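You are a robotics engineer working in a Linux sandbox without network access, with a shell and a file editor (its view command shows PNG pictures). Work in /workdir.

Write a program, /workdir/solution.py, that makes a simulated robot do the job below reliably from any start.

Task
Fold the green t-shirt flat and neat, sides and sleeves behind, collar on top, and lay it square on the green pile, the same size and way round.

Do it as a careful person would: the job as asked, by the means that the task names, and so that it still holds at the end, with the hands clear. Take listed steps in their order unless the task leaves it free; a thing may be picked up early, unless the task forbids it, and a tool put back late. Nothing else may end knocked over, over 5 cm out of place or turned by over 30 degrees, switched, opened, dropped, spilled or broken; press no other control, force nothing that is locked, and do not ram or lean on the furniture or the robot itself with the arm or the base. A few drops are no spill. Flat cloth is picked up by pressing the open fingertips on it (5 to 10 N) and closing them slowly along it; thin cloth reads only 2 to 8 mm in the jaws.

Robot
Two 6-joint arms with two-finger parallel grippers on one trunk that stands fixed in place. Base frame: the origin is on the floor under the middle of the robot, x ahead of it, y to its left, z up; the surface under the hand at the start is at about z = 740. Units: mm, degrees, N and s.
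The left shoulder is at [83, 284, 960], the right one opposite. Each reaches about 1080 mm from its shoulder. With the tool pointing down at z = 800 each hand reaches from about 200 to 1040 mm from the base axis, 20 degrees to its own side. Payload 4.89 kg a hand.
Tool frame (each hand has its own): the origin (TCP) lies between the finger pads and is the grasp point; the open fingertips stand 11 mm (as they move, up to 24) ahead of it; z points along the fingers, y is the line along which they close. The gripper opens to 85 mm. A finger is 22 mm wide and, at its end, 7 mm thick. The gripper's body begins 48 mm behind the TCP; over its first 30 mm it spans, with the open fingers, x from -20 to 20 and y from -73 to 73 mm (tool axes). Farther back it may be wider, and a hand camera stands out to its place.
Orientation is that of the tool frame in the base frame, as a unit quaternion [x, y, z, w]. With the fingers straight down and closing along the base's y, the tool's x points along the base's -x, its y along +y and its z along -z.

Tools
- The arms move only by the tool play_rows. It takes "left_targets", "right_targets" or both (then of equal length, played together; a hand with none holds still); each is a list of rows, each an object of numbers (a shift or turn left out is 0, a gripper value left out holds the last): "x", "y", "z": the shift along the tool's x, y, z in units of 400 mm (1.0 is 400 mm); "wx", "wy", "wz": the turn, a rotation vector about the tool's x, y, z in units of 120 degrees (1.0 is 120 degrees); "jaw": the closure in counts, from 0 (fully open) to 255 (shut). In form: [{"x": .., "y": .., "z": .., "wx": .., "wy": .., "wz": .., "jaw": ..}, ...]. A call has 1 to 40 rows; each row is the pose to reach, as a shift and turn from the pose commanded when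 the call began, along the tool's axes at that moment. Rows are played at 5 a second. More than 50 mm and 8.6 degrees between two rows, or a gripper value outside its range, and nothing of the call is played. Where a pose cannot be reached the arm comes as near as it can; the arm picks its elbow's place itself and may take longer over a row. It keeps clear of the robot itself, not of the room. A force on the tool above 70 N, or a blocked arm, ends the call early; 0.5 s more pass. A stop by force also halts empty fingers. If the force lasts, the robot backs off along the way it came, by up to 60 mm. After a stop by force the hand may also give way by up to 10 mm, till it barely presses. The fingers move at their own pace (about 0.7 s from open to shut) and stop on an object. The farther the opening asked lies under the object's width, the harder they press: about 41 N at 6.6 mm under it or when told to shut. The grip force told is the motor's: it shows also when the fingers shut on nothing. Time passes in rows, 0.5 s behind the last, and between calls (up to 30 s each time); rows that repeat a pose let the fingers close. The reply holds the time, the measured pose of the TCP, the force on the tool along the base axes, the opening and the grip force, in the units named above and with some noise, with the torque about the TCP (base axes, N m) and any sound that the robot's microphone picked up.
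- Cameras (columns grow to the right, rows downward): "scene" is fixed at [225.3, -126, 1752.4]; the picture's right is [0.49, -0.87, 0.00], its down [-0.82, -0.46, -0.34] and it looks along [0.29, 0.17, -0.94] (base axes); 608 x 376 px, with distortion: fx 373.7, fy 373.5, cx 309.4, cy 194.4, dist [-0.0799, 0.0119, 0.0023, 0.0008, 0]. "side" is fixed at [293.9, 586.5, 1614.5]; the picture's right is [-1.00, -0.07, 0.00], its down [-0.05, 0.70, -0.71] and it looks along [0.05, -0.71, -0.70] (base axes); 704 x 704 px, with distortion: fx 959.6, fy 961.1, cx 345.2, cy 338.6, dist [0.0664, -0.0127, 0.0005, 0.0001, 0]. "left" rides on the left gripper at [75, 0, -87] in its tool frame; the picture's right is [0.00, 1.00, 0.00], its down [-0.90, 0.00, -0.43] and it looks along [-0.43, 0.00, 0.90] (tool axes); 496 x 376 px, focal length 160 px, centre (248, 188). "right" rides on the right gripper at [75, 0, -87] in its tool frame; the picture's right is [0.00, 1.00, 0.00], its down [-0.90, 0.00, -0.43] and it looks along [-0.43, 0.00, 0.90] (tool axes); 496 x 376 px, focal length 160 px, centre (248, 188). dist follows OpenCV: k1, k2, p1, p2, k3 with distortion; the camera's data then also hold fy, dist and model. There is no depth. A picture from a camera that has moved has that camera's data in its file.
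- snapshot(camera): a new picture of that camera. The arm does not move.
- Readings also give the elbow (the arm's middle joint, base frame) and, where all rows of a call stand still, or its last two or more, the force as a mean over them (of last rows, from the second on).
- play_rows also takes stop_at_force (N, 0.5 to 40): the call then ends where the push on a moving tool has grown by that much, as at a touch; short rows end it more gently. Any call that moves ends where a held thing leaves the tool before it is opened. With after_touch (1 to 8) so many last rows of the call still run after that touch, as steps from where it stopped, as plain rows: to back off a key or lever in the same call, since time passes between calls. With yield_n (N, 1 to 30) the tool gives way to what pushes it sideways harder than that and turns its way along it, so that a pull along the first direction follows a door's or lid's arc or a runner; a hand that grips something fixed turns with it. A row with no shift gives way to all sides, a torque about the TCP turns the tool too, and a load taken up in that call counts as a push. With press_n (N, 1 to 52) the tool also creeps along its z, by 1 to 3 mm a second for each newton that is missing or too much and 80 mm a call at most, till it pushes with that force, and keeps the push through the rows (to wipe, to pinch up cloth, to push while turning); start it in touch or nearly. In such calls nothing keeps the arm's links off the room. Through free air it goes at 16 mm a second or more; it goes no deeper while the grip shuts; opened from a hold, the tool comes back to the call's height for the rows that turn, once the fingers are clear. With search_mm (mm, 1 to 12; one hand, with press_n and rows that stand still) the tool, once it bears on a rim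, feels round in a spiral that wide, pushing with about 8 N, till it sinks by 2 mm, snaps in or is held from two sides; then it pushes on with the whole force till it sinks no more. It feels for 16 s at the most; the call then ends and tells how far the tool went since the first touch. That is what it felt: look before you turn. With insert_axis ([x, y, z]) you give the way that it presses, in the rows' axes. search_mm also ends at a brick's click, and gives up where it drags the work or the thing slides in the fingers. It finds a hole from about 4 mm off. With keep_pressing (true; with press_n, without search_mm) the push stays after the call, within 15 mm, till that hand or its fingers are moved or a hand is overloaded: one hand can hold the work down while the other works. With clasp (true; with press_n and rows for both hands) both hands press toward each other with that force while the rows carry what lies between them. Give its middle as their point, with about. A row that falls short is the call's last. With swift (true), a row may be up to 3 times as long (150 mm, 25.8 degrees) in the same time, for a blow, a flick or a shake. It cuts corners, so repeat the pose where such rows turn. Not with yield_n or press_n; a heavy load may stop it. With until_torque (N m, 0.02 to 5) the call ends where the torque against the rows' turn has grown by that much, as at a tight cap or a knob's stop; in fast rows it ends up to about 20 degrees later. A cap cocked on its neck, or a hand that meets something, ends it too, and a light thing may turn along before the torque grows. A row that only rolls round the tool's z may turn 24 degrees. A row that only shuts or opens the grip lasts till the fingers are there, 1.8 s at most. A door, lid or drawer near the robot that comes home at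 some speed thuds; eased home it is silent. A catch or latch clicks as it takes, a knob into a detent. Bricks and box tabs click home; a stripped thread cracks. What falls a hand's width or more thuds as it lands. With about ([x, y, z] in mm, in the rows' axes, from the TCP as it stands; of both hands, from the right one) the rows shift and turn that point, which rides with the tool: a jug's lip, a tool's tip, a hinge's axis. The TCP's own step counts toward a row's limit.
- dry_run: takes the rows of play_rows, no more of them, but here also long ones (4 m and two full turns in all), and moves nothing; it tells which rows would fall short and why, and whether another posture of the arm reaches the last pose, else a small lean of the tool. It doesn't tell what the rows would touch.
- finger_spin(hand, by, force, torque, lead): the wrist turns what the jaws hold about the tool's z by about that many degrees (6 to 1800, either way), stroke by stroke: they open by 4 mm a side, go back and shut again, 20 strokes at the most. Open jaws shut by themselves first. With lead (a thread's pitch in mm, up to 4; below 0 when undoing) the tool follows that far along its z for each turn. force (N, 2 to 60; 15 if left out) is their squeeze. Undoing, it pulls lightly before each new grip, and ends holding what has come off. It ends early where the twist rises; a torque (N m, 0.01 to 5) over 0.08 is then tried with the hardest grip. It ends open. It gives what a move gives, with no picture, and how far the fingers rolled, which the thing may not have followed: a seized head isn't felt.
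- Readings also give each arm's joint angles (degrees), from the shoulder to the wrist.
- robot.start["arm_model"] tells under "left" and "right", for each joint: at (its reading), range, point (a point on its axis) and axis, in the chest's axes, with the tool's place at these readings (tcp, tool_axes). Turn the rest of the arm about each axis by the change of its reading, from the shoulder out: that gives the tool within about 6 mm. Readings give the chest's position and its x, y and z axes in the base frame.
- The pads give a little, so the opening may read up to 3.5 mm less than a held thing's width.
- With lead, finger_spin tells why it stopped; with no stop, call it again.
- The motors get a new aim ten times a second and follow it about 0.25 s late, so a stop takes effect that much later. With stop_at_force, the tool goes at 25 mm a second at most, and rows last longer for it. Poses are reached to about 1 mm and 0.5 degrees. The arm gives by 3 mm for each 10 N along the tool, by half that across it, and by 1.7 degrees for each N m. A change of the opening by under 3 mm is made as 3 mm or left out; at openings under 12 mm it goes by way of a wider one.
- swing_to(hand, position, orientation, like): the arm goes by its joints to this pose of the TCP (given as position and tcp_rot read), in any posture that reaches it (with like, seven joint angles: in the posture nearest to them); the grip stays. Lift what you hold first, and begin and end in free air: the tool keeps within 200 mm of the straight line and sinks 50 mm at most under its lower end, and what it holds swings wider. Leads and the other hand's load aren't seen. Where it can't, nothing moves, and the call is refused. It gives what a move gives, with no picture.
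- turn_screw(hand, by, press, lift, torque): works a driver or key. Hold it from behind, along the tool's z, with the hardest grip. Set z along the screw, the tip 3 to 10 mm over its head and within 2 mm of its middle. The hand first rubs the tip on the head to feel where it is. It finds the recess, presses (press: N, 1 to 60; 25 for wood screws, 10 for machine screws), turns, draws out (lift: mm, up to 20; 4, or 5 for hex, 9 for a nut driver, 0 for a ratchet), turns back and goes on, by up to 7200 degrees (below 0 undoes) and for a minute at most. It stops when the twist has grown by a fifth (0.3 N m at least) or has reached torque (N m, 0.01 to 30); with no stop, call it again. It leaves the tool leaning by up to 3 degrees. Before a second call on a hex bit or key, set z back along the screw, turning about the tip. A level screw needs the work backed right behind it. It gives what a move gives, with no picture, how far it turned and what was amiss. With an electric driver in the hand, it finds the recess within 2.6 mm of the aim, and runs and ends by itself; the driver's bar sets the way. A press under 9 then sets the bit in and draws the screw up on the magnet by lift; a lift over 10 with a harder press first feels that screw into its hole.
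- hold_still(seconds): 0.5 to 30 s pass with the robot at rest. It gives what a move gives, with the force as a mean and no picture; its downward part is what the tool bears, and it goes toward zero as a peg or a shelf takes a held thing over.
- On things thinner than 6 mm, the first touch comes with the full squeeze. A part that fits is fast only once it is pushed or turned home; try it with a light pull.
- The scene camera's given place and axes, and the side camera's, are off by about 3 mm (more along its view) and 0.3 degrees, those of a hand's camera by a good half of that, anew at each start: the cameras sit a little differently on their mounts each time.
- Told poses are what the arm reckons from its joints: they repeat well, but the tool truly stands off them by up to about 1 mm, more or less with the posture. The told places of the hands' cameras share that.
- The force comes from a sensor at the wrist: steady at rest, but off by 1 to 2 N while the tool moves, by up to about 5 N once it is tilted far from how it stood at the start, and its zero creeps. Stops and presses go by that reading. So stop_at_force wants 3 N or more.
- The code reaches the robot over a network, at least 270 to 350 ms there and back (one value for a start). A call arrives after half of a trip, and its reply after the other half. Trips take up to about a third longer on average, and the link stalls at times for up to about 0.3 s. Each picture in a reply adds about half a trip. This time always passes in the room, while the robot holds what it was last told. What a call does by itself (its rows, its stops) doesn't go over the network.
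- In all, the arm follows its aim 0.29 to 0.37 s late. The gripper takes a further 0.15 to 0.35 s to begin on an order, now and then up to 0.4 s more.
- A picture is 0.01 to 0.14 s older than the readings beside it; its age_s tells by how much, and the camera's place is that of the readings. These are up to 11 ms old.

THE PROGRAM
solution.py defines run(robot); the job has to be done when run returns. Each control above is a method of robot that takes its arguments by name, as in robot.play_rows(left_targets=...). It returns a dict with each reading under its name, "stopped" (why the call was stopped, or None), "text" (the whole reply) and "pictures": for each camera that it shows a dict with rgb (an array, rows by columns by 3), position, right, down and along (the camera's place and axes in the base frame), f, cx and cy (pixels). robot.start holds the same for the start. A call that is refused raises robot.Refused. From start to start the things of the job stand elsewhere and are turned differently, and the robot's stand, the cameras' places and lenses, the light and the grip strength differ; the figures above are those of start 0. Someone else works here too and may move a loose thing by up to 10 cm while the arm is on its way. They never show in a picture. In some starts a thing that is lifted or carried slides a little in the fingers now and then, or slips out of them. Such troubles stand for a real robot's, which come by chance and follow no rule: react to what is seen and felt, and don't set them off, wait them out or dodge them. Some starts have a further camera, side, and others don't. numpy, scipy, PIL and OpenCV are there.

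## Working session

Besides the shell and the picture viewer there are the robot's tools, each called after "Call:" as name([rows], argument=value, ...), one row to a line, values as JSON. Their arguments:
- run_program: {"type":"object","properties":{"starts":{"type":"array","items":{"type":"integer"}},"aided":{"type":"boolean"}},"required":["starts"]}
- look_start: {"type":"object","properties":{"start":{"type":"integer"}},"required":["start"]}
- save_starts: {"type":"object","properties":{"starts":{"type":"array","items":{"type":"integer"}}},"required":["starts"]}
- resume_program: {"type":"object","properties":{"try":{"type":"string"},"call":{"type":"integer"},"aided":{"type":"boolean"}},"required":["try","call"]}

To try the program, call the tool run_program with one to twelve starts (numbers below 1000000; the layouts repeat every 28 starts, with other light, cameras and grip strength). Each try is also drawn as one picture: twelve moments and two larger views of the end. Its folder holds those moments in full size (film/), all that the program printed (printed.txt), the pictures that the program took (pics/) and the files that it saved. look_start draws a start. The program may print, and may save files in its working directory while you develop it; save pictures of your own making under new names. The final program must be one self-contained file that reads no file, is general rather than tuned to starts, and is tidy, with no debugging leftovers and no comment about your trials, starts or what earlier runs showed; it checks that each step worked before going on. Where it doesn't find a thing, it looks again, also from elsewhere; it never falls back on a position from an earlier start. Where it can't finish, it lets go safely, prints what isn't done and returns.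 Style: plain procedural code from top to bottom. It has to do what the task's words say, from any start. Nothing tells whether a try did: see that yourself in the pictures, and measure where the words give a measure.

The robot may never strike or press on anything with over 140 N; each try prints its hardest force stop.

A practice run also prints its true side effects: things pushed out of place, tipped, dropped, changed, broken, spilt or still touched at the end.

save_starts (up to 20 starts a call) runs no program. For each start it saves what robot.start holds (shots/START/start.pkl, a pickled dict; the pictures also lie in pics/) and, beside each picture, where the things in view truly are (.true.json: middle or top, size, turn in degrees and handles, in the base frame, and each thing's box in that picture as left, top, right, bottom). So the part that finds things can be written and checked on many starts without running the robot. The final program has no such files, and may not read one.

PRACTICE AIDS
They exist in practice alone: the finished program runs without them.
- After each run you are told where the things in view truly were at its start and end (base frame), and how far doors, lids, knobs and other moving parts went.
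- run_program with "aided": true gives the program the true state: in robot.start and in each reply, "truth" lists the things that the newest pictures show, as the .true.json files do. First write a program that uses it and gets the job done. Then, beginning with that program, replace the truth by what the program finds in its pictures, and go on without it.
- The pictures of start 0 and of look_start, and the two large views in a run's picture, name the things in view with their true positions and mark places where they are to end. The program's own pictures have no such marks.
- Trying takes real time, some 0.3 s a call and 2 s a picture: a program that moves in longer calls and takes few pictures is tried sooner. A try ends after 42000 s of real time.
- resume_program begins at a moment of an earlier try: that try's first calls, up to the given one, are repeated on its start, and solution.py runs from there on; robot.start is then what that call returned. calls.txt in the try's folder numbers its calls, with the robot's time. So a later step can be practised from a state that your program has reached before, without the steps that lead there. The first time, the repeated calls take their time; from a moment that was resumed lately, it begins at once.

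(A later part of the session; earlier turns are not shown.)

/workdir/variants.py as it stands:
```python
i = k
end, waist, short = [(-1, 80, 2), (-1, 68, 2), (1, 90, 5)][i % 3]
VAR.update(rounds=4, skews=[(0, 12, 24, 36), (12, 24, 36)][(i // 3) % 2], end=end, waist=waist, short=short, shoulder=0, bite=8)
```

```bash
cd /workdir; ls; wc -l core.py dev.py variants.py; cat build.sh
```

```text
__pycache__
build.sh
c1.py
c2.py
c3.py
c4.py
calib.py
core.py
core_007.py
core_008.py
core_010.py
core_011.py
crop.py
dev.py
fin.py
geo.py
h1.py
hm.py
lay.py
lg.py
lib.py
mock.py
mont.py
p1.py
pics
runs
shots
solution.py
start0
summ.py
t1.py
t2.py
t3.py
t4.py
t5.py
t6.py
t7.py
t8.py
t9.py
tables.json
variants.py
vw.py
  968 core.py
   40 dev.py
    3 variants.py
 1011 total
cat /workdir/core.py /workdir/dev.py > /workdir/solution.py
```

```bash
cd /workdir; sed -n 1,420p core.py
```

```text
"""Spread a crumpled t-shirt, fold it, and lay it square on the pile of folded ones.

Lengths are in mm and angles in degrees, in the robot's base frame.
"""
import itertools

import cv2
import numpy as np
from scipy.ndimage import binary_fill_holes, gaussian_filter1d, label
from scipy.spatial.transform import Rotation, Slerp

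HANDS = ("left", "right")
SIDE = {"left": 1, "right": -1}
TABLE = 740.0                      # height of the table's top
TIP = 24.0                         # the shut fingertips stand this far ahead of the TCP
HEM, LENGTH = 350.0, 475.0         # rough width and length of the spread shirt
BITE = 7.0                         # an edge is pinched this much deeper than a tip
WOOD = np.array([155.0, 128.0, 92.0])  # the table's colour, to which each camera is balanced
UP = np.array([0.0, 0.0, 1.0])
DOWN = Rotation.from_quat([0, 1, 0, 0])

state = {}
VAR = {}


# ---------------------------------------------------------------- geometry

def xy(x, y):
    return np.array([x, y], float)


def at(point, z):
    return np.array([point[0], point[1], z], float)


def norm(v):
    return np.linalg.norm(v, axis=-1)


def unit(v):
    return v / np.maximum(norm(v), 1e-9)[..., None]


def wrap(angle):
    return (angle + 180) % 360 - 180


def bearing(v):
    return np.degrees(np.arctan2(v[..., 1], v[..., 0]))


def toward(angle):
    return xy(np.cos(np.radians(angle)), np.sin(np.radians(angle)))


def left_of(v):
    return xy(-v[1], v[0])


# ---------------------------------------------------------------- a model of the arms

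RADII = np.repeat([68, 76, 66, 46, 44, 44, 44, 24, 18, 24], 6)
# Ways to hold the tool, as (turn, direction of lean, lean). In the level ones both fingertips touch the table.
FREE = np.array([(turn, way, lean) for turn in (0, -30, 30, -60, 60) for lean in (0, 7, 14, 22, 30, 40, 50, 62, 76, 90)
                 for way in (range(-180, 180, 45) if lean else [0])], float)
LEVEL = np.array([(turn, 0, lean) for turn in range(-75, 76, 15) for lean in range(-52, 53, 4)], float)


def heading(hand, p):
    """The direction of the arm's plane when its wrist is over p."""
    dx, dy = p[..., 0] - 60, p[..., 1] - 420 * SIDE[hand]
    return np.degrees(np.arctan2(dy, dx) + SIDE[hand] * np.arcsin(134 / np.maximum(np.hypot(dx, dy), 140)))


def arm(hand, p, rot):
    """For tool poses: beads along the links, the room left to limits and furniture, and the last joint's angle."""
    p = np.atleast_2d(p)
    x, y, z = rot.as_matrix().reshape(-1, 3, 3).transpose(2, 0, 1)
    wrist2 = p - 242 * z
    a = np.radians(heading(hand, wrist2))
    out = np.stack([np.cos(a), np.sin(a), 0 * a], -1)
    across = np.cross(UP, out)
    inward = -SIDE[hand] * across
    link = unit(np.cross(z, across))
    wrist1 = wrist2 - 100 * link
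    base = np.array([60, 420 * SIDE[hand], 960]) + 0 * p
    radius, rise = ((wrist1 - base) * out).sum(1), wrist1[:, 2] - 960
    reach = np.hypot(radius, rise)
    c = np.clip(reach, 60, 816)
    a = np.arctan2(rise, radius) + np.arccos(np.clip((425 ** 2 + c * c - 392 ** 2) / (850 * c), -1, 1))
    elbow = base + 425 * (np.cos(a)[:, None] * out + np.sin(a)[:, None] * UP)
    fore = base + radius[:, None] * out + rise[:, None] * UP
    links = [(base - 170 * UP, base + 20 * UP), (base + 138 * inward, elbow + 138 * inward),
             (elbow + 150 * inward, elbow), (elbow, fore), (fore - 15 * inward, wrist1), (wrist1 - 20 * link, wrist2),
             (wrist2 - 20 * z, p - 75 * z), (p - 55 * z - 45 * y, p - 55 * z + 45 * y), (p - 55 * z, p + 15 * z),
             (p - 100 * z, p - 90 * z + 78 * x)]
    beads = np.stack([s + (e - s) * t for s, e in links for t in np.linspace(0, 1, 6)], 1)
    roll = np.degrees(np.arctan2((x * np.cross(z, link)).sum(1), -(x * link).sum(1)))
    itself = (norm(beads[:, 24:, None] - beads[:, None, :12]) - RADII[24:, None] - RADII[:12]).min((1, 2))
    trunk = (np.maximum(beads[:, 24:, 0] - 175, beads[:, 24:, 2] - 805) - RADII[24:]).min(1)
    wall = (state["table"]["far"] - beads[..., 0] - RADII).min(1)
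    height = beads[..., 2] - RADII - TABLE
    room = np.min([798 - reach, radius - 170, (168 - abs(roll)) * 3, itself - 10, trunk - 15, wall - 20,
                   height[:, 12:42].min(1) - 15, height[:, -1] - 8, (norm(np.cross(z, across)) - 0.35) * 200], 0)
    return beads, room, roll


def roll_of(hand, pose):
    return arm(hand, *pose)[2][0]


def gap(left, right):
    """The least distance between the two arms, from their beads."""
    a, b = left.astype(np.float32), right.astype(np.float32)
    square = (a * a).sum(-1)[..., :, None] + (b * b).sum(-1)[..., None, :] - 2 * a @ np.swapaxes(b, -1, -2)
    return ((np.sqrt(np.maximum(square, 0)) - RADII.astype(np.float32)).min(-1) - RADII).min(-1)


def stances(hand, tip, yaw, level=False):
    """Tool poses with the fingertips at tip that close along about yaw + 90, and what each of them costs."""
    plane = heading(hand, tip)
    turn, way, lean = (LEVEL if level else FREE).T
    yaw = plane + np.clip(yaw - plane, -165, 165) + turn
    way = yaw if level else plane + way
    rot = Rotation.from_euler("ZYZ", np.c_[way, -lean, yaw - way], degrees=True) * DOWN
    z = rot.apply(UP)
    p = tip - TIP * z + np.outer(11 * norm(z[:, :2]), UP)
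    beads, room, _ = arm(hand, p, rot)
    cost = abs(turn) / 12 + abs(lean) / 8 + np.maximum(-room, 0) + 100 * (abs(yaw - plane) > 166)
    best = np.argsort(cost + 4 * level)[:180]
    return dict(p=p[best], rot=rot[best], z=z[best], beads=beads[best], turn=turn[best],
                cost=cost[best] * (3 if level else 1))


def cheapest_path(steps, other):
    """One stance for each step, changing smoothly and clear of the other arm's beads. Returns their numbers and the cost."""
    total, trail = 0, []
    for i, step in enumerate(steps):
        if i:
            last = steps[i - 1]
            both = total + 16 * (1 - step["z"] @ last["z"].T) + abs(step["turn"][:, None] - last["turn"]) / 20
            trail.append(both.argmin(1))
            total = both.min(1)
        total = total + step["cost"] + (np.maximum(28 - gap(step["beads"], other[i]), 0) / 2 if other else 0)
    picks = [total.argmin()]
    for back in trail[::-1]:
        picks.append(back[picks[-1]])
    return picks[::-1], total.min()


def plan(ways, holding=()):
    """Tool poses for ways of (fingertip point, closing direction). A way begins with a pinch unless the hand is holding.

    Returns for each hand the poses that lead to each point of its way, and the least room that the arms have there.
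    """
    lengths = np.max([norm(np.diff([w[0] for w in way], axis=0)) for way in ways.values()], 0)
    counts = np.r_[1, np.maximum(np.ceil(lengths / 90), 1)].astype(int)
    times = np.cumsum(np.repeat(1 / counts, counts)) - 1
    choices = []
    for hand, way in ways.items():
        dense = np.stack([np.interp(times, range(len(way)), c) for c in np.array([[*p, a - 90] for p, a in way]).T], -1)
        points, yaws = dense[:, :3], dense[:, 3]
        rolls = yaws - heading(hand, points)
        halves = sorted(range(-5, 6), key=lambda k: abs(rolls + 180 * k).max())[:2]
        if hand in holding:
            halves = [round((roll_of(hand, state["pose"][hand]) - rolls[0]) / 180)]
        choices.append([])
        for k in halves:
            first = stances(hand, points[0], yaws[0] + 180 * k, hand not in holding)
            turn = 0 if hand in holding else first["turn"][0]
            twist = abs(rolls + 180 * k + turn)
            if not choices[-1] or twist.max() < 195:
                steps = [stances(hand, p, a + 180 * k + turn) for p, a in zip(points[1:], yaws[1:])]
                choices[-1].append(([dict(first, turn=first["turn"] - turn)] + steps, np.maximum(twist - 165, 0).sum() / 8 + twist.mean() / 100))
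    best = None
    for combination in itertools.product(*choices):
        steps, picks, costs, other = {hand: c[0] for hand, c in zip(ways, combination)}, {}, {}, None
        for hand in list(ways) * len(ways):
            picks[hand], costs[hand] = cheapest_path(steps[hand], other)
            other = [step["beads"][i] for step, i in zip(steps[hand], picks[hand])]
        total = sum(costs.values()) + sum(c[1] for c in combination)
        if best is None or total < best[0]:
            best = total, {hand: [(step["p"][i], step["rot"][i]) for step, i in zip(steps[hand], picks[hand])] for hand in ways}
    ends = np.cumsum(counts)
    return {hand: [poses[end - count:end] for count, end in zip(counts, ends)] for hand, poses in best[1].items()}, clearance(best[1])


def clearance(ways):
    """The least room that the arms have along their poses, to each other and to their limits. Below 0 they get stuck."""
    arms = [arm(hand, np.array([q[0] for q in way]), Rotation.concatenate([q[1] for q in way])) for hand, way in ways.items()]
    room = min(a[1].min() for a in arms) + 18
    return min(room, gap(arms[0][0], arms[1][0]).min() - 8) if len(arms) == 2 else room


def rest_pose(hand):
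    return np.array([470.0, 470.0 * SIDE[hand], 1080.0]), DOWN


def viewpoint(hand, point, height, yaw):
    """A tool pose from which the hand's camera looks down on the point from that height."""
    place, ray = state["camera"][hand]
    plane = heading(hand, point)
    turn, way, lean = FREE.T
    rot = Rotation.from_euler("ZYZ", np.c_[plane + way, -lean, yaw + turn - plane - way], degrees=True) * DOWN
    rot = rot * Rotation.align_vectors([UP], [ray])[0]
    p = point - rot.apply(place + height * ray)
    i = np.argmin(abs(turn) / 30 + lean / 8 + np.maximum(-arm(hand, p, rot)[1], 0))
    return p[i], rot[i]


# ---------------------------------------------------------------- moving

def measured(hand):
    reading = state["reading"]
    return np.array(reading[hand + "_position"], float), Rotation.from_quat(reading[hand + "_tcp_rot"])


def fingertips(hand):
    p, rot = state["pose"][hand]
    return p + TIP * rot.apply(UP)


def holds(hand):
    return 0.8 < state["reading"][hand + "_opening"] < 22


def shifted(pose, shift):
    return pose[0] + shift, pose[1]


def play(tracks, openings=None, **options):
    """Play a pose a row for each hand. Returns whether the rows ran to their end."""
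    def row(origin, pose, opening):
        shift = origin[1].inv().apply(pose[0] - origin[0]) / 400
        turn = (origin[1].inv() * pose[1]).as_rotvec(degrees=True) / 120
        values = dict(zip(("x", "y", "z", "wx", "wy", "wz"), map(float, [*shift, *turn])))
        if opening is not None:
            values["jaw"] = float(np.interp(opening, [0, 14, 29.5, 49.2, 72.4, 85], [255, 200, 160, 107, 40, 0]))
        return values

    count = max(map(len, tracks.values()))
    openings = np.broadcast_to(openings, count)
    for start in range(0, count, 40):
        part = slice(start, start + 40)
        rows = {hand + "_targets": [row(state["pose"][hand], *step) for step in zip(track[part], openings[part])]
                for hand, track in tracks.items()}
        state["reading"] = state["robot"].play_rows(**rows, **options)
        arrived = not state["reading"]["stopped"]
        for hand, track in tracks.items():
            (p, rot), (aim, aimed) = measured(hand), track[part][-1]
            force = np.array(state["reading"][hand + "_ft_force"])
            loaded = norm(force) > 4
            off = np.degrees((rot.inv() * aimed).magnitude())
            state["pose"][hand] = p - 0.3 * force * loaded, rot if off > (3 if loaded else 0.7) else aimed
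            arrived = arrived and (norm(p - aim) < 12 or "press_n" in options)
        if not arrived:
            return False
    return True


def unwound(hand, start, end):
    """Poses from start to end such that the last joint does not pass its stop."""
    a, b = roll_of(hand, start), roll_of(hand, end)
    def spin(angle):
        return Rotation.from_euler("z", angle, degrees=True)
    lean = Slerp([0, 1], Rotation.concatenate([start[1] * spin(a), end[1] * spin(b)]))
    steps = np.linspace(0, 1, int(abs(b - a) // 50) + 2)[1:]
    return [(start[0] + (end[0] - start[0]) * t, lean(t) * spin(-a - (b - a) * t)) for t in steps]


def paced(ways, step):
    """Rows of at most that length through the poses of each hand, which the hands pass together."""
    keys = {}
    for hand, way in ways.items():
        times, poses = [0.0], [state["pose"][hand]]
        for i, pose in enumerate(way):
            more = unwound(hand, poses[-1], pose)
            poses += more
            times += list(i + np.arange(1, len(more) + 1) / len(more))
        keys[hand] = times, np.array([q[0] for q in poses]), Slerp(times, Rotation.concatenate([q[1] for q in poses]))

    def sample(hand, t):
        times, points, turns = keys[hand]
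        return np.stack([np.interp(t, times, c) for c in points.T], -1), turns(t)

    times = np.unique(np.round(np.concatenate([k[0] for k in keys.values()]), 9))
    rows = np.full(len(times) - 1, 1e-3)
    for hand in ways:
        p, rot = sample(hand, times)
        turned = np.degrees((rot[:-1].inv() * rot[1:]).magnitude())
        rows = np.max([rows, norm(np.diff(p, axis=0)) / step, turned / (8.2 * max(step / 48, 1))], 0)
    rows = np.r_[0, np.cumsum(rows)]
    for count in itertools.count(1):
        ramp = np.arange(1, count + 1)
        speed = np.minimum(1, np.minimum(ramp, ramp[::-1]) / 2.5)
        if speed.sum() >= rows[-1]:
            break
    times = np.interp(np.cumsum(speed) / speed.sum() * rows[-1], rows, times)
    return {hand: list(zip(*sample(hand, times))) for hand in ways}


def move(ways, step=48, opening=None, **options):
    tracks = paced(ways, step)
    if step > 50:
        tracks = {hand: track + track[-1:] for hand, track in tracks.items()}
        options["swift"] = True
    return play(tracks, opening, **options)


def raised(hand, pose, rise):
    """The pose that much higher, and as much nearer to the shoulder as the arm then needs."""
    back = at(-toward(heading(hand, pose[0])), 0)
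    places = pose[0] + rise * UP + np.outer(np.linspace(0, 0.8 * rise, 9), back)
    room = arm(hand, places, Rotation.concatenate([pose[1]] * len(places)))[1]
    return places[np.argmax(np.minimum(room, 0))], pose[1]


def travel(goals, opening=None):
    """Bring empty hands to poses, high over the cloth, and one after the other where they would meet."""
    def high(hand, pose):
        return raised(hand, pose, max(0, TABLE + 170 - pose[0][2]))

    over, rest = {hand: high(hand, goals[hand]) for hand in goals}, {hand: rest_pose(hand) for hand in goals}
    for attempt in range(3):
        stay = {hand: high(hand, state["pose"][hand]) for hand in goals}
        routes = [[]] + [[wait | {lead: over[lead]}] for wait in (stay, rest) for lead in goals] if attempt == 0 else []
        routes += [[rest]] + [[stay | {first: rest[first]}, rest, rest | {lead: over[lead]}] for first in goals for lead in goals]
        best = None
        for route in routes:
            ways = {hand: [poses[hand] for poses in [stay, *route, over, goals]] for hand in goals}
            tracks = {hand: [state["pose"][hand]] for hand in HANDS} | paced(ways, 60)
            score = min(clearance({hand: track[2:] or track[-1:] for hand, track in tracks.items()}), 12)
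            if best is None or score > best[0] + 3:
                best = score, ways
            if score == 12:
                break
        if move(best[1], 80 if attempt == 0 else 40, opening):
            return True
    return False


def let_go(hands=HANDS, onward=None):
    """Open the fingers. Onward is the way in which the cloth was being laid: they then brush its edge flat."""
    play({hand: [state["pose"][hand]] for hand in hands}, 30 if onward is None else 20)
    if onward is not None:
        move({hand: [shifted(state["pose"][hand], at(28 * onward, 3)), shifted(state["pose"][hand], at(45 * onward, 20))]
              for hand in hands}, 15)


def set_down():
    """After a slip: lower what the hands still hold onto the table, away from the pile, and let go."""
    if any(map(holds, HANDS)):
        hands = [hand for hand in HANDS if holds(hand) or norm(fingertips("left") - fingertips("right")) < 450]
        tips = np.array([fingertips(hand) for hand in hands])
        aside = at((0, max(0, work_place()[1] + 120 - tips[:, 1].min())), 0)
        down = min(0, TABLE + 110 - tips[:, 2].min()) * UP
        move({hand: [shifted(state["pose"][hand], shift) for shift in (aside, aside + down)] for hand in hands})
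    let_go()


def pinch(poses, view=None, inward=None, opening=45, force=7):
    """Press the open fingertips on the cloth and shut them, at the first pose of each hand.

    Given the way into the cloth, only the outer fingers move: they push its edge against the inner ones.
    """
    starts, sweeps = {}, {}
    for hand, way in poses.items():
        across = way[0][0][1].apply([0, 1, 0])
        sweeps[hand] = across * (0 if inward is None else np.sign(across[:2] @ inward) * (opening / 2 - 1.5))
        starts[hand] = shifted(way[0][0], -sweeps[hand])
    if not travel({hand: raised(hand, starts[hand], 55) for hand in poses}, opening):
        return False
    if view is not None and not still_there(view, next(iter(poses))):
        return False
    move({hand: [starts[hand]] for hand in poses}, 25)
    if inward is None:
        play({hand: [state["pose"][hand]] for hand in poses}, 0, press_n=force)
    else:
        shut = np.array([0.25, 0.5, 0.75, 1, 1, 1, 1])
        play({hand: [shifted(state["pose"][hand], sweeps[hand] * t) for t in np.r_[0, shut[:-1]]] for hand in poses},
             opening * (1 - shut), press_n=force)
    if all(holds(hand) for hand in poses):
        return True
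    let_go(poses)
    return False


def carry(poses, start=1, end=None, step=48):
    """Move hands that hold cloth through their poses. Returns whether they got there and still hold it."""
    ways = {hand: sum(way[start:end], []) for hand, way in poses.items()}
    for pace in (step, 20):
        if move(ways, pace):
            break
        off = sum(norm([q[0] for q in way] - state["pose"][hand][0]) for hand, way in ways.items())
        ways = {hand: way[min(np.argmin(off) + 1, len(way) - 1):] for hand, way in ways.items()}
    return all(holds(hand) and norm(state["pose"][hand][0] - way[-1][0]) < 45 for hand, way in ways.items())


# ---------------------------------------------------------------- seeing

PIXEL = 2.0
GRID = np.stack(np.meshgrid(1400 - PIXEL * np.arange(660), 950 - PIXEL * np.arange(1000), indexing="ij"), -1).astype(np.float32)


def to_pixels(points):
    return (GRID[0, 0] - points)[..., ::-1] / PIXEL


def project(picture, points):
    """Columns and rows at which the picture shows the points."""
    d = points - np.asarray(picture["position"], np.float32)
    x, y, z = [d @ np.asarray(picture[axis], np.float32) for axis in ("right", "down", "along")]
    x, y = x / np.maximum(z, 1e-3), y / np.maximum(z, 1e-3)
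    if "dist" in picture:
        k1, k2, p1, p2, k3 = map(float, picture["dist"])
        r2 = np.minimum(x * x + y * y, 2)
        k = 1 + r2 * (k1 + r2 * (k2 + r2 * k3))
        x, y = x * k + 2 * p1 * x * y + p2 * (r2 + 2 * x * x), y * k + p1 * (r2 + 2 * y * y) + 2 * p2 * x * y
    return picture["cx"] + picture["f"] * x, picture["cy"] + picture.get("fy", picture["f"]) * y
```

```bash
cd /workdir; sed -n 420,1000p core.py
```

```text
def look(hand, picture=None):
    """A picture from the hand's camera, cut off above the fingers. Notes where the camera sits on the hand."""
    picture = dict(picture or state["robot"].snapshot(camera=hand)["pictures"][hand], name=hand)
    p, rot = measured(hand)
    rows = int(project(picture, p + rot.apply([14, 0, 27]))[1])
    picture["whole"], picture["rgb"] = picture["rgb"], picture["rgb"][:rows]
    middle = np.tan(np.arctan((np.array([0, rows]) - picture["cy"]) / picture["f"]).mean())
    ray = unit(picture["along"] + middle * np.array(picture["down"]))
    state["camera"][hand] = rot.inv().apply(picture["position"] - p), rot.inv().apply(ray)
    return picture


def sample(picture, points):
    """The picture's colours at a grid of points, and where it shows them."""
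    cols, rows = [np.clip(c, -9, 9999).astype(np.float32) for c in project(picture, points)]
    height, width = picture["rgb"].shape[:2]
    seen = (cols > 1) & (cols < width - 2) & (rows > 1) & (rows < height - 2)
    return cv2.remap(picture["rgb"].astype(np.float32), cols, rows, cv2.INTER_CUBIC), seen


def woodlike(image):
    r, g, b = np.moveaxis(image, -1, 0)
    return (r > 0.97 * g) & (r > 1.3 * b) & (g > 1.1 * b) & (r > 45)


def on_table(margin=6):
    t, x, y = state["table"], GRID[..., 0], GRID[..., 1]
    return (x > t["near"] + margin) & (x < t["far"] - margin) & (y < t["left"] - margin) & (y > t["right"] + margin)


def overhead(pictures, z=TABLE + 4):
    """The pictures drawn onto the level plane at height z, with masks of what they show there."""
    points = np.dstack([GRID, np.full(GRID.shape[:2], z, np.float32)])
    image, best = np.zeros_like(points), np.full(GRID.shape[:2], np.inf)
    for picture in pictures:
        colours, seen = sample(picture, points)
        wood = colours[seen & on_table() & woodlike(colours)]
        if len(wood) > 5000:
            state["balance"][picture["name"]] = WOOD / np.median(wood, 0)
        d = points - np.asarray(picture["position"], np.float32)
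        cost = norm(d) / picture["f"] + 3 * norm(d[..., :2]) / abs(d[..., 2])
        take = seen & (cost < best)
        image[take], best[take] = colours[take] * state["balance"].get(picture["name"], 1), cost[take]
    r, g, b = np.moveaxis(cv2.GaussianBlur(image, (0, 0), 0.7), -1, 0)
    green = (r < 0.97 * g) & (g > 1.15 * b) & (g > 20)
    flame = (r > 2.6 * b) & (r > 1.2 * g) & (r > 110)
    white = (b > 0.8 * r) & (b > 140) & on_table()
    cloth = cv2.morphologyEx((green | flame | white).astype(np.uint8), cv2.MORPH_CLOSE, disc(5)) > 0
    return dict(image=image, seen=np.isfinite(best), green=green, flame=flame, white=white, wood=woodlike(image), z=z,
                cloth=binary_fill_holes(cloth & on_table(-8)), eyes=[np.array(p["position"]) for p in pictures])


def disc(radius):
    size = 2 * round(radius / PIXEL) + 1
    return cv2.getStructuringElement(cv2.MORPH_ELLIPSE, (size, size))


def blobs(mask, radius=3, least=4000):
    """The parts of a mask that a disc fits into, the largest first."""
    mask = cv2.morphologyEx(mask.astype(np.uint8), cv2.MORPH_OPEN, disc(radius))
    _, labels, stats, _ = cv2.connectedComponentsWithStats(mask, connectivity=4)
    return [labels == i for i in np.argsort(-stats[:, 4]) if i and stats[i, 4] * PIXEL ** 2 > least]


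def outline(mask):
    """Points every 2 mm round a blob, with the blob on their left."""
    contour = max(cv2.findContours(mask.astype(np.uint8), cv2.RETR_EXTERNAL, cv2.CHAIN_APPROX_NONE)[0], key=len)[:, 0]
    points = gaussian_filter1d(GRID[contour[:, 1], contour[:, 0]].astype(float), 1.5, axis=0, mode="wrap")
    if cv2.contourArea(points.astype(np.float32), oriented=True) < 0:
        points = points[::-1]
    run = np.r_[0, np.cumsum(norm(np.diff(points, axis=0)))]
    points = np.stack([np.interp(np.arange(0, run[-1], 2), run, c) for c in points.T], -1)
    ahead = unit(np.roll(points, -2, 0) - np.roll(points, 2, 0))
    return points + ahead[:, ::-1] * [1, -1] * PIXEL / 2


def survey(centre, height=420, z=TABLE + 4, narrow=False):
    """Look down on the table round the centre with both hands."""
    apart, yaw = (110, 0) if narrow else (0.45 * height, 90)
    travel({hand: viewpoint(hand, at(centre + xy(0, SIDE[hand] * apart), z), height, yaw * SIDE[hand]) for hand in HANDS})
    return overhead([look(hand) for hand in HANDS], z)


def still_there(view, hand):
    """Whether the cloth under the hand lies as it did in the view."""
    picture = look(hand)
    now = overhead([dict(picture, rgb=picture["whole"])], view["z"])
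    near = (norm(GRID - fingertips(hand)[:2]) < 70) & now["seen"] & view["seen"]
    gone = now["wood"] & ~now["cloth"] & (cv2.erode(view["cloth"].astype(np.uint8), disc(14)) > 0)
    come = now["green"] & (cv2.dilate(view["cloth"].astype(np.uint8), disc(35)) == 0)
    return (near & (gone | come)).sum() * PIXEL ** 2 < 500


def scan(x, lengthwise):
    """Look over the table from high up, along its length or across it."""
    travel({hand: viewpoint(hand, at((x, 280 * SIDE[hand]), TABLE), 620, 0 if lengthwise else 90 * SIDE[hand]) for hand in HANDS})
    return [look(hand) for hand in HANDS]


def table_extent(pictures, axis, band):
    """From where to where the table reaches along an axis, judged within a band of the other one. Else None."""
    view = overhead(pictures, TABLE)
    counted = view["seen"] & (GRID[..., 1 - axis] > band[0]) & (GRID[..., 1 - axis] < band[1])
    share = ((view["green"] | view["wood"]) & counted).sum(1 - axis) / (counted.sum(1 - axis) + 1)
    labels, count = label(share > 0.7)
    if count == 0:
        return None
    along = (GRID[:, 0, 0], GRID[0, :, 1])[axis][labels == 1 + np.argmax(np.bincount(labels)[1:])]
    return float(along.min()), float(along.max())


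def find_table():
    """Note where the table's edges are. Returns a view of the table, or None."""
    table = state["table"] = dict(near=100, far=1400, left=950, right=-1050)
    for hand in HANDS:
        look(hand, state["robot"].start["pictures"].get(hand))
    pictures = scan(560, False)
    depth = table_extent(pictures, 0, (-350, 350))
    if depth is None:
        return None
    table["near"], table["far"] = depth
    pictures += scan(np.mean(depth) - 40, True)
    length = table_extent(pictures, 1, depth)
    if length is None:
        return None
    table["right"], table["left"] = length
    return overhead(pictures, TABLE + 20)


def edge_lines(points, centre, ahead):
    """The median distances of an outline's four sides from a centre: ahead, left, behind, right."""
    distances = []
    for direction in (ahead, left_of(ahead), -ahead, -left_of(ahead)):
        out, along = (points - centre) @ direction, (points - centre) @ left_of(direction)
        distances.append(np.median(out[(out > 0) & (abs(along) < 0.6 * abs(along).max())]))
    return np.array(distances)


def rectangle(points, ahead):
    """The rectangle that an outline follows, turned as nearly as possible toward ahead."""
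    centre = (points.min(0) + points.max(0)) / 2
    for _ in range(3):
        slopes = []
        for direction in (left_of(ahead), -ahead, -left_of(ahead)):
            out, along = (points - centre) @ direction, (points - centre) @ left_of(direction)
            side = (out > 0) & (abs(along) < 0.65 * abs(along).max())
            slopes.append(np.polyfit(along[side], out[side], 1)[0])
        ahead = toward(bearing(ahead) - np.degrees(np.arctan(np.mean(slopes))))
        front, left, back, right = edge_lines(points, centre, ahead)
        centre = centre + ahead * (front - back) / 2 + left_of(ahead) * (left - right) / 2
    return dict(centre=centre, ahead=ahead, length=front + back, width=left + right)


def logo(view, mask):
    """The middle of the flame within a mask and the direction in which it points, or None."""
    flames = blobs(view["flame"] & mask, 2, 400)
    if not flames:
        return None
    flame = GRID[flames[0]].mean(0)
    bars = blobs(view["white"] & mask & (norm(GRID - flame) < 75), 3, 300)
    return (flame, unit(flame - GRID[bars[0]].mean(0))) if bars else None


def spot_pile(view):
    """The middle of the squarest piece of cloth that shows a logo, or None."""
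    best = None
    for part in blobs(view["cloth"], 30, 25000):
        points = outline(part).astype(np.float32)
        centre, size, _ = cv2.minAreaRect(points)
        fill = cv2.contourArea(points) / (size[0] * size[1])
        if fill > 0.82 and (view["flame"] & part).any() and (best is None or fill > best[0]):
            best = fill, np.array(centre)


def top_height(pictures, centre):
    """The height at which two pictures agree on the print round the centre."""
    patch = np.stack(np.meshgrid(np.arange(-60, 61, 2), np.arange(-60, 61, 2)), -1) + centre
    heights, scores = np.arange(TABLE, TABLE + 150), []
    for z in heights:
        points = np.dstack([patch, np.full(patch.shape[:2], z)])
        a, b = [sample(picture, points)[0][..., 0].ravel() for picture in pictures]
        scores.append(np.corrcoef(a, b)[0, 1])
    return heights[np.nanargmax(scores)]


def look_at_pile(centre):
    """Two pictures from the right hand, the second from straight above the centre."""
    pictures = []
    for shift in (xy(0, 170), xy(0, 0)):
        travel({"left": rest_pose("left"), "right": viewpoint("right", at(centre + shift, TABLE + 40), 350, 0)})
        pictures.append(look("right"))
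    return pictures


def measure_pile(centre):
    """Look at the pile from close by. Returns its rectangle, with ahead toward the collar, or None."""
    for _ in range(3):
        pictures = look_at_pile(centre)
        view = overhead(pictures[1:], TABLE + 40)
        parts = [part for part in blobs(view["cloth"], 20, 25000) if logo(view, part)]
        if not parts:
            return None
        part = min(parts, key=lambda part: norm(GRID[part].mean(0) - centre))
        seen_at, flame = GRID[part].mean(0).astype(float), logo(view, part)[0]
        if norm(seen_at - centre) < 35:
            top = top_height(pictures, flame)
            view = overhead(pictures[1:], top - 10)
            part = min(blobs(view["cloth"], 20, 25000), key=lambda part: norm(GRID[part].mean(0) - centre))
            mark = logo(view, part)
            return mark and dict(rectangle(outline(part), mark[1]), top=top + 4, flame=mark[0])
        centre = seen_at
    return None


def pile_corners(margin=0):
    pile = state["pile"]
    ahead, left = pile["ahead"] * (pile["length"] / 2 + margin), left_of(pile["ahead"]) * (pile["width"] / 2 + margin)
    return pile["centre"] + np.array([ahead + left, ahead - left, -ahead - left, -ahead + left])


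def pile_shadow(view):
    """The part of a view that the pile fills."""
    foot, mask = pile_corners(16), np.zeros(GRID.shape[:2], np.uint8)
    eye = min(view["eyes"], key=lambda eye: norm(eye[:2] - state["pile"]["centre"]))
    top = eye[:2] + (foot - eye[:2]) * (eye[2] - view["z"]) / (eye[2] - state["pile"]["top"])
    cv2.fillConvexPoly(mask, cv2.convexHull(to_pixels(np.r_[foot, top]).astype(np.int32)), 1)
    return mask > 0


def shirt_in(view):
    """The mask of the shirt in a view, or None."""
    parts = blobs(view["cloth"] & ~pile_shadow(view))
    return parts[0] if parts else None


def find_shirt(centre):
    """Look for the shirt round the centre, then all over the table. Returns a view that has all of it, and its mask."""
    middle = (state["table"]["near"] + state["table"]["far"]) / 2 - 40
    for _ in range(3):
        view = survey(centre)
        mask = shirt_in(view)
        if mask is not None and view["seen"][cv2.dilate(mask.astype(np.uint8), disc(8)) > 0].all():
            break
        if mask is None:
            mask = shirt_in(overhead(scan(middle, False) + scan(middle, True)))
        if mask is None:
            return view, None
        centre = GRID[mask].mean(0).astype(float)
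    return view, shirt_in(view)


def tip_grip(points, i, inset=14):
    """Where to pinch the tip at point i of an outline, and the direction into the cloth."""
    inward = unit(points[np.arange(i - 22, i + 23) % len(points)].mean(0) - points[i])
    ahead = points[(i + 22) % len(points)] - points[i - 22]
    inward = unit(inward + unit(left_of(ahead)))
    return points[i] + inset * inward, bearing(inward)


def find_hem(points):
    """The hem's corners in an outline, in the order of the outline, or None."""
    before, after = points - np.roll(points, 25, 0), np.roll(points, -25, 0) - points
    bend = wrap(bearing(after) - bearing(before))
    corners = [i for i in np.flatnonzero(bend > 50) if bend[i] == bend[np.arange(i - 20, i + 21) % len(points)].max()]
    best = None
    for i, j in itertools.permutations(corners, 2):
        edge = points[np.arange(i, j if j > i else j + len(points)) % len(points)]
        along, width = unit(points[j] - points[i]), norm(points[j] - points[i])
        bulge = abs((edge - points[i]) @ left_of(along)).max()
        if not 0.75 * HEM < width < 1.1 * HEM or bulge > 25:
            continue
        sides = [points[(k + way * np.arange(20, 70)) % len(points)] - points[k] for k, way in ((i, -1), (j, 1))]
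        slant = max(abs(wrap(bearing(side) - bearing(along) - 90)).max() for side in sides)
        flaw = slant + bulge + abs(width - HEM) / 5
        if slant < 28 and (best is None or flaw < best[0]):
            best = flaw, points[i], points[j]
    return best and best[1:]


def fit_body(points, origin, ahead, open_side=0, width=HEM):
    """Fit a frame (the hem's middle and the way to the collar) to an outline, with the shirt's measures. Else None.

    Where only one side is still unfolded, the middle line is reckoned from that side and the width.
    """
    for _ in range(3):
        u, v = (points - origin) @ ahead, (points - origin) @ left_of(ahead)
        bands = [(u > 60) & (u < 220) & (v * way > 0) for way in (1, -1)] + [(u < 60) & (abs(v) < 70)]
        if not (0.9 * LENGTH < u.max() < 1.1 * LENGTH and all(band.any() for band in bands)):
            return None
        sides = [np.median(v[band]) for band in bands[:2]]
        collar = [points[np.argmax(np.where(abs(v * way - 60) < 45, u, 0))] for way in (1, -1)]
        waist = origin + ahead * 140 + left_of(ahead) * (sides[open_side < 0] - open_side * width / 2 if open_side else np.mean(sides))
        origin = origin + ahead * np.median(u[bands[2]])
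        ahead = unit(np.mean(collar, 0) - waist)
        origin = waist + ahead * ((origin - waist) @ ahead)
    if not 72 < norm(collar[0] - collar[1]) < 130:
        return None
    return dict(origin=origin, ahead=ahead, length=(np.mean(collar, 0) - origin) @ ahead, width=sides[0] - sides[1])


def measure_body(points):
    """The frame of a shirt that lies spread, or None."""
    hem = find_hem(points)
    return hem and fit_body(points, (hem[0] + hem[1]) / 2, left_of(unit(hem[1] - hem[0])))


def corner_grip(mask, direction, inset=14):
    """The point of a mask that lies farthest in a direction and that far inside."""
    inside = GRID[cv2.distanceTransform(mask.astype(np.uint8), cv2.DIST_L2, 5) * PIXEL >= inset + 1].astype(float)
    return inside[np.argmax(inside @ direction)]


# ---------------------------------------------------------------- spreading

def work_place():
    """Where the middle of the hem lies for folding. The collar then points to the left."""
    near = state["table"]["near"]
    x = max(near + 240, min(near + 300, 700), 555)
    return xy(x, max(pile_corners()[:, 1].max() + 70, -180, 420 - np.sqrt(1030 ** 2 - (x + 100) ** 2)))


def hang_and_lay(view, grips, closing, lift, lays, spans, holding=(), inward=None):
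    """Lift two points of the shirt, pull the cloth between them taut, and lay it down.

    lift and each of lays are lists of (middle of the hands, height, direction from the right hand to the left); the first
    of lays that the arms can follow is taken. spans has the width when lifted and the one expected. Inward is given when
    the hands take an edge, not tips.
    """
    slant, best = 0 if inward is None else 90, None
    for lay in lays:
        ways = {}
        for hand in HANDS:
            offset = slant + 180 * round((closing[hand] - lift[0][2] - slant) / 180)
            ways[hand] = [(grips[hand], closing[hand])]
            for keys, span in zip((lift, lay), spans):
                ways[hand] += [(at(middle + SIDE[hand] * toward(line) * span / 2, z), line + offset) for middle, z, line in keys]
        poses, room = plan(ways, holding)
        if best is None or room > best[0]:
            best = room, poses, lay
        if room > 8:
            break
    _, poses, lay = best
    if not (pinch({hand: poses[hand] for hand in HANDS if hand not in holding}, view, inward) and carry(poses, 1, 1 + len(lift), 60)):
        set_down()
        return False
    outward = at(toward(lift[-1][2]), 0)
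    move({hand: [shifted(state["pose"][hand], SIDE[hand] * outward * (spans[1] - spans[0] + 90) / 2)] for hand in HANDS}, 10, stop_at_force=3)
    more = (norm(fingertips("left") - fingertips("right")) - 12 - spans[1]) / 2
    poses = {hand: [[shifted(pose, SIDE[hand] * more * at(toward(key[2]), 0)) for pose in leg] for leg, key in zip(poses[hand][-len(lay):], lay)]
             for hand in HANDS}
    pause = 0 if inward is None else 2
    if not (all(map(holds, HANDS)) and (not pause or carry(poses, 0, pause, 44)) and carry(poses, pause, step=44)):
        set_down()
        return False
    let_go()
    return True


def lay_by_tips(grips, closing, holding=()):
    """Lay the shirt down from two tips, away from the robot. Returns the places of the tips, or None."""
    near = state["table"]["near"]
    y = min(work_place()[1] + 260, state["table"]["left"] - 280)
    start = max(near + 15, 370)
    end = min(start + 460, 975)
    middle = (grips["left"] + grips["right"])[:2] / 2
    line = 90 + wrap(bearing(grips["left"] - grips["right"]) - 90)
    span = min(norm(grips["left"] - grips["right"]) + 40, 470)
    lift = [(xy(start + 60, y), TABLE + 450, 90)]
    if not holding:
        lift.insert(0, ((middle + lift[0][0]) / 2, TABLE + 300, (line + 90) / 2))
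    lay = [(xy(start, y), TABLE + 440, 90), (xy(start + 110, y), TABLE + 340, 90), (xy(end, y), TABLE + 22, 90)]
    laid = hang_and_lay(None, grips, closing, lift, [lay], (span, 540), holding)
    return [fingertips(hand)[:2] for hand in HANDS] if laid else None


def draw_out(points):
    """Hang the heap from its leftmost tip, trail it over the table, and take the trailing tip with the other hand."""
    grip, inward = tip_grip(points, np.argmax(points[:, 1]))
    inward = wrap(inward + 90) - 90
    x, y = max(state["table"]["near"] + 200, 520), max(work_place()[1], -200)
    poses, _ = plan({"left": [(at(grip, TABLE + 3), inward), (at(grip, TABLE + 300), inward), (at((x, y + 40), TABLE + 660), -90),
                              (at((x, y + 200), TABLE + 530), -90), (at((x, y + 440), TABLE + 300), -90)]})
    travel({"right": rest_pose("right")})
    if not (pinch(poses) and carry(poses, 1, 3, 70) and carry(poses, 3)):
        set_down()
        return None
    travel({"right": viewpoint("right", at((x, y + 150), TABLE), 360, -90)})
    mask = shirt_in(overhead([look("right")]))
    if mask is None:
        set_down()
        return None
    points = outline(mask)
    grip, inward = tip_grip(points, np.argmax(np.where(points[:, 1] < points[:, 1].min() + 110, points @ [0.9, -1], -np.inf)))
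    return lay_by_tips({"left": fingertips("left"), "right": at(grip, TABLE + 3)}, {"left": -90, "right": inward}, ["left"])


def lay_by_apex(points, ends):
    """The shirt lies doubled along the line between the ends: take the tip farthest from it, and the far end."""
    apex = np.argmax(abs((points - ends[0]) @ left_of(unit(ends[1] - ends[0]))))
    end = max(ends, key=lambda end: norm(end - points[apex]))
    far = np.argmax(np.where(norm(points - end) < 90, norm(points - points[apex]), 0))
    tips = dict(zip(HANDS, sorted((tip_grip(points, i) for i in (apex, far)), key=lambda tip: -tip[0][1])))
    return lay_by_tips({hand: at(tips[hand][0], TABLE + 3) for hand in HANDS}, {hand: tips[hand][1] for hand in HANDS})


def lay_by_hem(view, mask, hem, turn_over):
    """Lift the shirt by the corners of its hem and lay it across the table at the work place."""
    along = unit(hem[1] - hem[0])
    inward = left_of(along)
    corners = [corner_grip(mask & (norm(GRID - corner) < 90), way * along - inward) + BITE * inward for corner, way in zip(hem, (-1, 1))]
    right, left = corners[::-1] if turn_over else corners
    line = 90 + wrap(bearing(left - right) - 90)
    place = work_place()
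    limit = min(state["table"]["left"] - 20, np.sqrt(1010 ** 2 - (place[0] - 195) ** 2) - 340)
    drag = np.clip(limit - place[1] - LENGTH, 15, 100)
    top = place + xy(0, LENGTH + drag)
    lift = [((left + right) / 2 + 60 * inward, TABLE + 200, line)]
    lays = [[((lift[0][0] + top) / 2, TABLE + LENGTH + 40, (line + skew) / 2), (top, TABLE + LENGTH + 10, skew),
             (top - xy(0, 110), TABLE + 400, skew), (top - xy(0, 310), TABLE + 250, skew / 2), (top - xy(0, 435), TABLE + 100, 0),
             (place + xy(0, 14 + drag / 3), TABLE + 25, 0), (place + xy(0, 14), TABLE + 12, 0)] for skew in VAR['skews']]
    return hang_and_lay(view, {"left": at(left, TABLE + 2), "right": at(right, TABLE + 2)}, dict.fromkeys(HANDS, bearing(inward)),
                        lift, lays, (norm(left - right), HEM - 28), inward=inward)


def spread(centre):
    """Work on the shirt until it lies flat and face down at the work place. Returns a view of it and its frame, or None."""
    ends, narrow = None, 0
    for _ in range(VAR.get('rounds', 9)):
        view, mask = find_shirt(centre)
        if mask is None:
            return None
        points = outline(mask)
        hem, body = find_hem(points), measure_body(points)
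        face_up = (view["flame"] & mask).sum() * PIXEL ** 2 > 300
        if body and not face_up and norm(body["origin"] - work_place()) < 70 and abs(bearing(body["ahead"]) - 90) < 15:
            narrow += 1
            if body["width"] > 0.92 * HEM or narrow > 1:
                return view, body
        centre = work_place() + xy(0, LENGTH / 2)
        if hem:
            ends = None
            lay_by_hem(view, mask, hem, face_up if body else (hem[1] - hem[0]) @ [1, 1] < 0)
        else:
            ends = lay_by_apex(points, ends) if ends else draw_out(points)
    return None


# ---------------------------------------------------------------- folding

def fold(view, corners, inward, reaches, land):
    """Pinch an edge at two corners and lay it over inward, about a crease that lies that far from each corner."""
    ways = {}
    for hand, corner in corners.items():
        grip, reach = corner + BITE * inward, reaches[hand] - BITE
        ways[hand] = [(at(grip + inward * reach * (1 - np.cos(a)), TABLE + 2 + 0.8 * reach * np.sin(a) + land * a / np.pi), bearing(inward))
                      for a in np.radians(np.arange(0, 181, 30))]
    poses, _ = plan(ways)
    if not (pinch(poses, view, inward) and carry(poses, step=35)):
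        set_down()
        return False
    let_go()
    return True


def fold_side(view, body, way):
    """Fold one side and its sleeve onto the back. The crease slants toward the middle of the hem, so the flap stays shut."""
    mask, ahead, out = shirt_in(view), body["ahead"], way * left_of(body["ahead"])
    u = (GRID - body["origin"]) @ ahead
    corners = {"left": corner_grip(mask & (u > 0.5 * LENGTH) & on_table(0), out + 0.35 * ahead), "right": corner_grip(mask, out - ahead)}
    low = body["origin"] + out * VAR['waist']
    high = body["origin"] + out * (state["pile"]["width"] / 2 + VAR['shoulder']) + ahead * 0.92 * LENGTH
    inward = -way * left_of(unit(high - low))
    return fold(view, corners, inward, {hand: (low - corners[hand]) @ inward for hand in HANDS}, 14)


def fold_hem(view, body):
    """Fold the lower half onto the back of the upper one."""
    mask, ahead = shirt_in(view), body["ahead"]
    corners = {hand: corner_grip(mask, -SIDE[hand] * left_of(ahead) - ahead) for hand in HANDS}
    crease = body["origin"] + ahead * (body["length"] / 2 - VAR['short'])
    return fold(view, corners, ahead, {hand: (crease - corners[hand]) @ ahead for hand in HANDS}, 28)


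def put_on_pile(view, body):
    """Lift the folded shirt by its fold and lay it on the pile, face up."""
    mask, pile, ahead, e = shirt_in(view), state["pile"], body["ahead"], VAR['end']
    points = outline(mask)
    packet = rectangle(points, ahead)
    length, top = pile["length"] + 10, pile["top"]
    print('packet', packet)
    corners = {hand: corner_grip(mask, e * ahead - SIDE[hand] * left_of(ahead), 16) for hand in HANDS}
    if e > 0:
        v = (GRID - body["origin"]) @ left_of(ahead)
        corners = {hand: corner_grip(mask & (cv2.dilate((abs(v + SIDE[hand] * 80) < 3).astype(np.uint8), disc(16)) > 0), ahead, 16) for hand in HANDS}
    line, goal = bearing(ahead) - 90, bearing(pile["ahead"]) + 90
    middle = body["origin"] + ahead * ((np.mean(list(corners.values()), 0) - body["origin"]) @ ahead - e * VAR['bite'])
    final = pile["centre"] + e * pile["ahead"] * (length / 2 - VAR['bite'] - (5 if e < 0 else 20))
    start, end = middle - e * 150 * ahead, final - e * pile["ahead"] * (length - 10)
    keys = [(middle - e * 60 * ahead, TABLE + 130, line), (start, top + length + 15, line), (end, top + length + 15, goal)]
    keys += [(final - e * pile["ahead"] * u, top + z, goal) for u, z in ((length - 30, length - 25), (0.5 * length, 0.6 * length), (35, 60), (0, 20))]
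    ways = {}
    for hand in HANDS:
        v = abs((corners[hand] - middle) @ left_of(ahead))
        ways[hand] = [(at(corners[hand] - e * VAR['bite'] * ahead, TABLE + 4), line + 90)]
        ways[hand] += [(at(c + SIDE[hand] * v * toward(a), z), a + 90) for c, z, a in keys]
    poses, _ = plan(ways)
    done = pinch(poses, view, -e * ahead, 50, 9) and carry(poses, 1, 4, 45)
    state["robot"].snapshot(camera="scene")
    if not (done and carry(poses, 4, step=30)):
        set_down()
        return False
    let_go()
    return True


def run(robot):
    state.update(robot=robot, reading=robot.start, camera={}, balance={})
    state["pose"] = {hand: measured(hand) for hand in HANDS}
    view = find_table()
    state["pile"] = measure_pile(spot_pile(view))
    print(state["table"], state["pile"])
    result = spread(GRID[shirt_in(view)].mean(0).astype(float))
    if not result:
        return
    view, body = result
    width = body["width"]
    print(body)
    centre = body["origin"] + body["ahead"] * LENGTH / 2
    for way in (-1, 1):
        for _ in range(2):
            done = fold_side(view, body, way)
            view = survey(centre, 350, TABLE + 8, way > 0 and done)
            new = fit_body(outline(shirt_in(view)), body["origin"], body["ahead"], 0 if way > 0 and done else 1, width)
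            print('refit', new)
            body = new or body
            if done:
                break
    for _ in range(2):
        done = fold_hem(view, body)
        view = survey(body["origin"] + body["ahead"] * 340, 330, TABLE + 14, True)
        if done:
            break
    if not put_on_pile(view, body):
        view = survey(body["origin"] + body["ahead"] * 340, 330, TABLE + 14, True)
        put_on_pile(view, body)
    overhead(look_at_pile(state["pile"]["centre"]), state["pile"]["top"] + 12)
```

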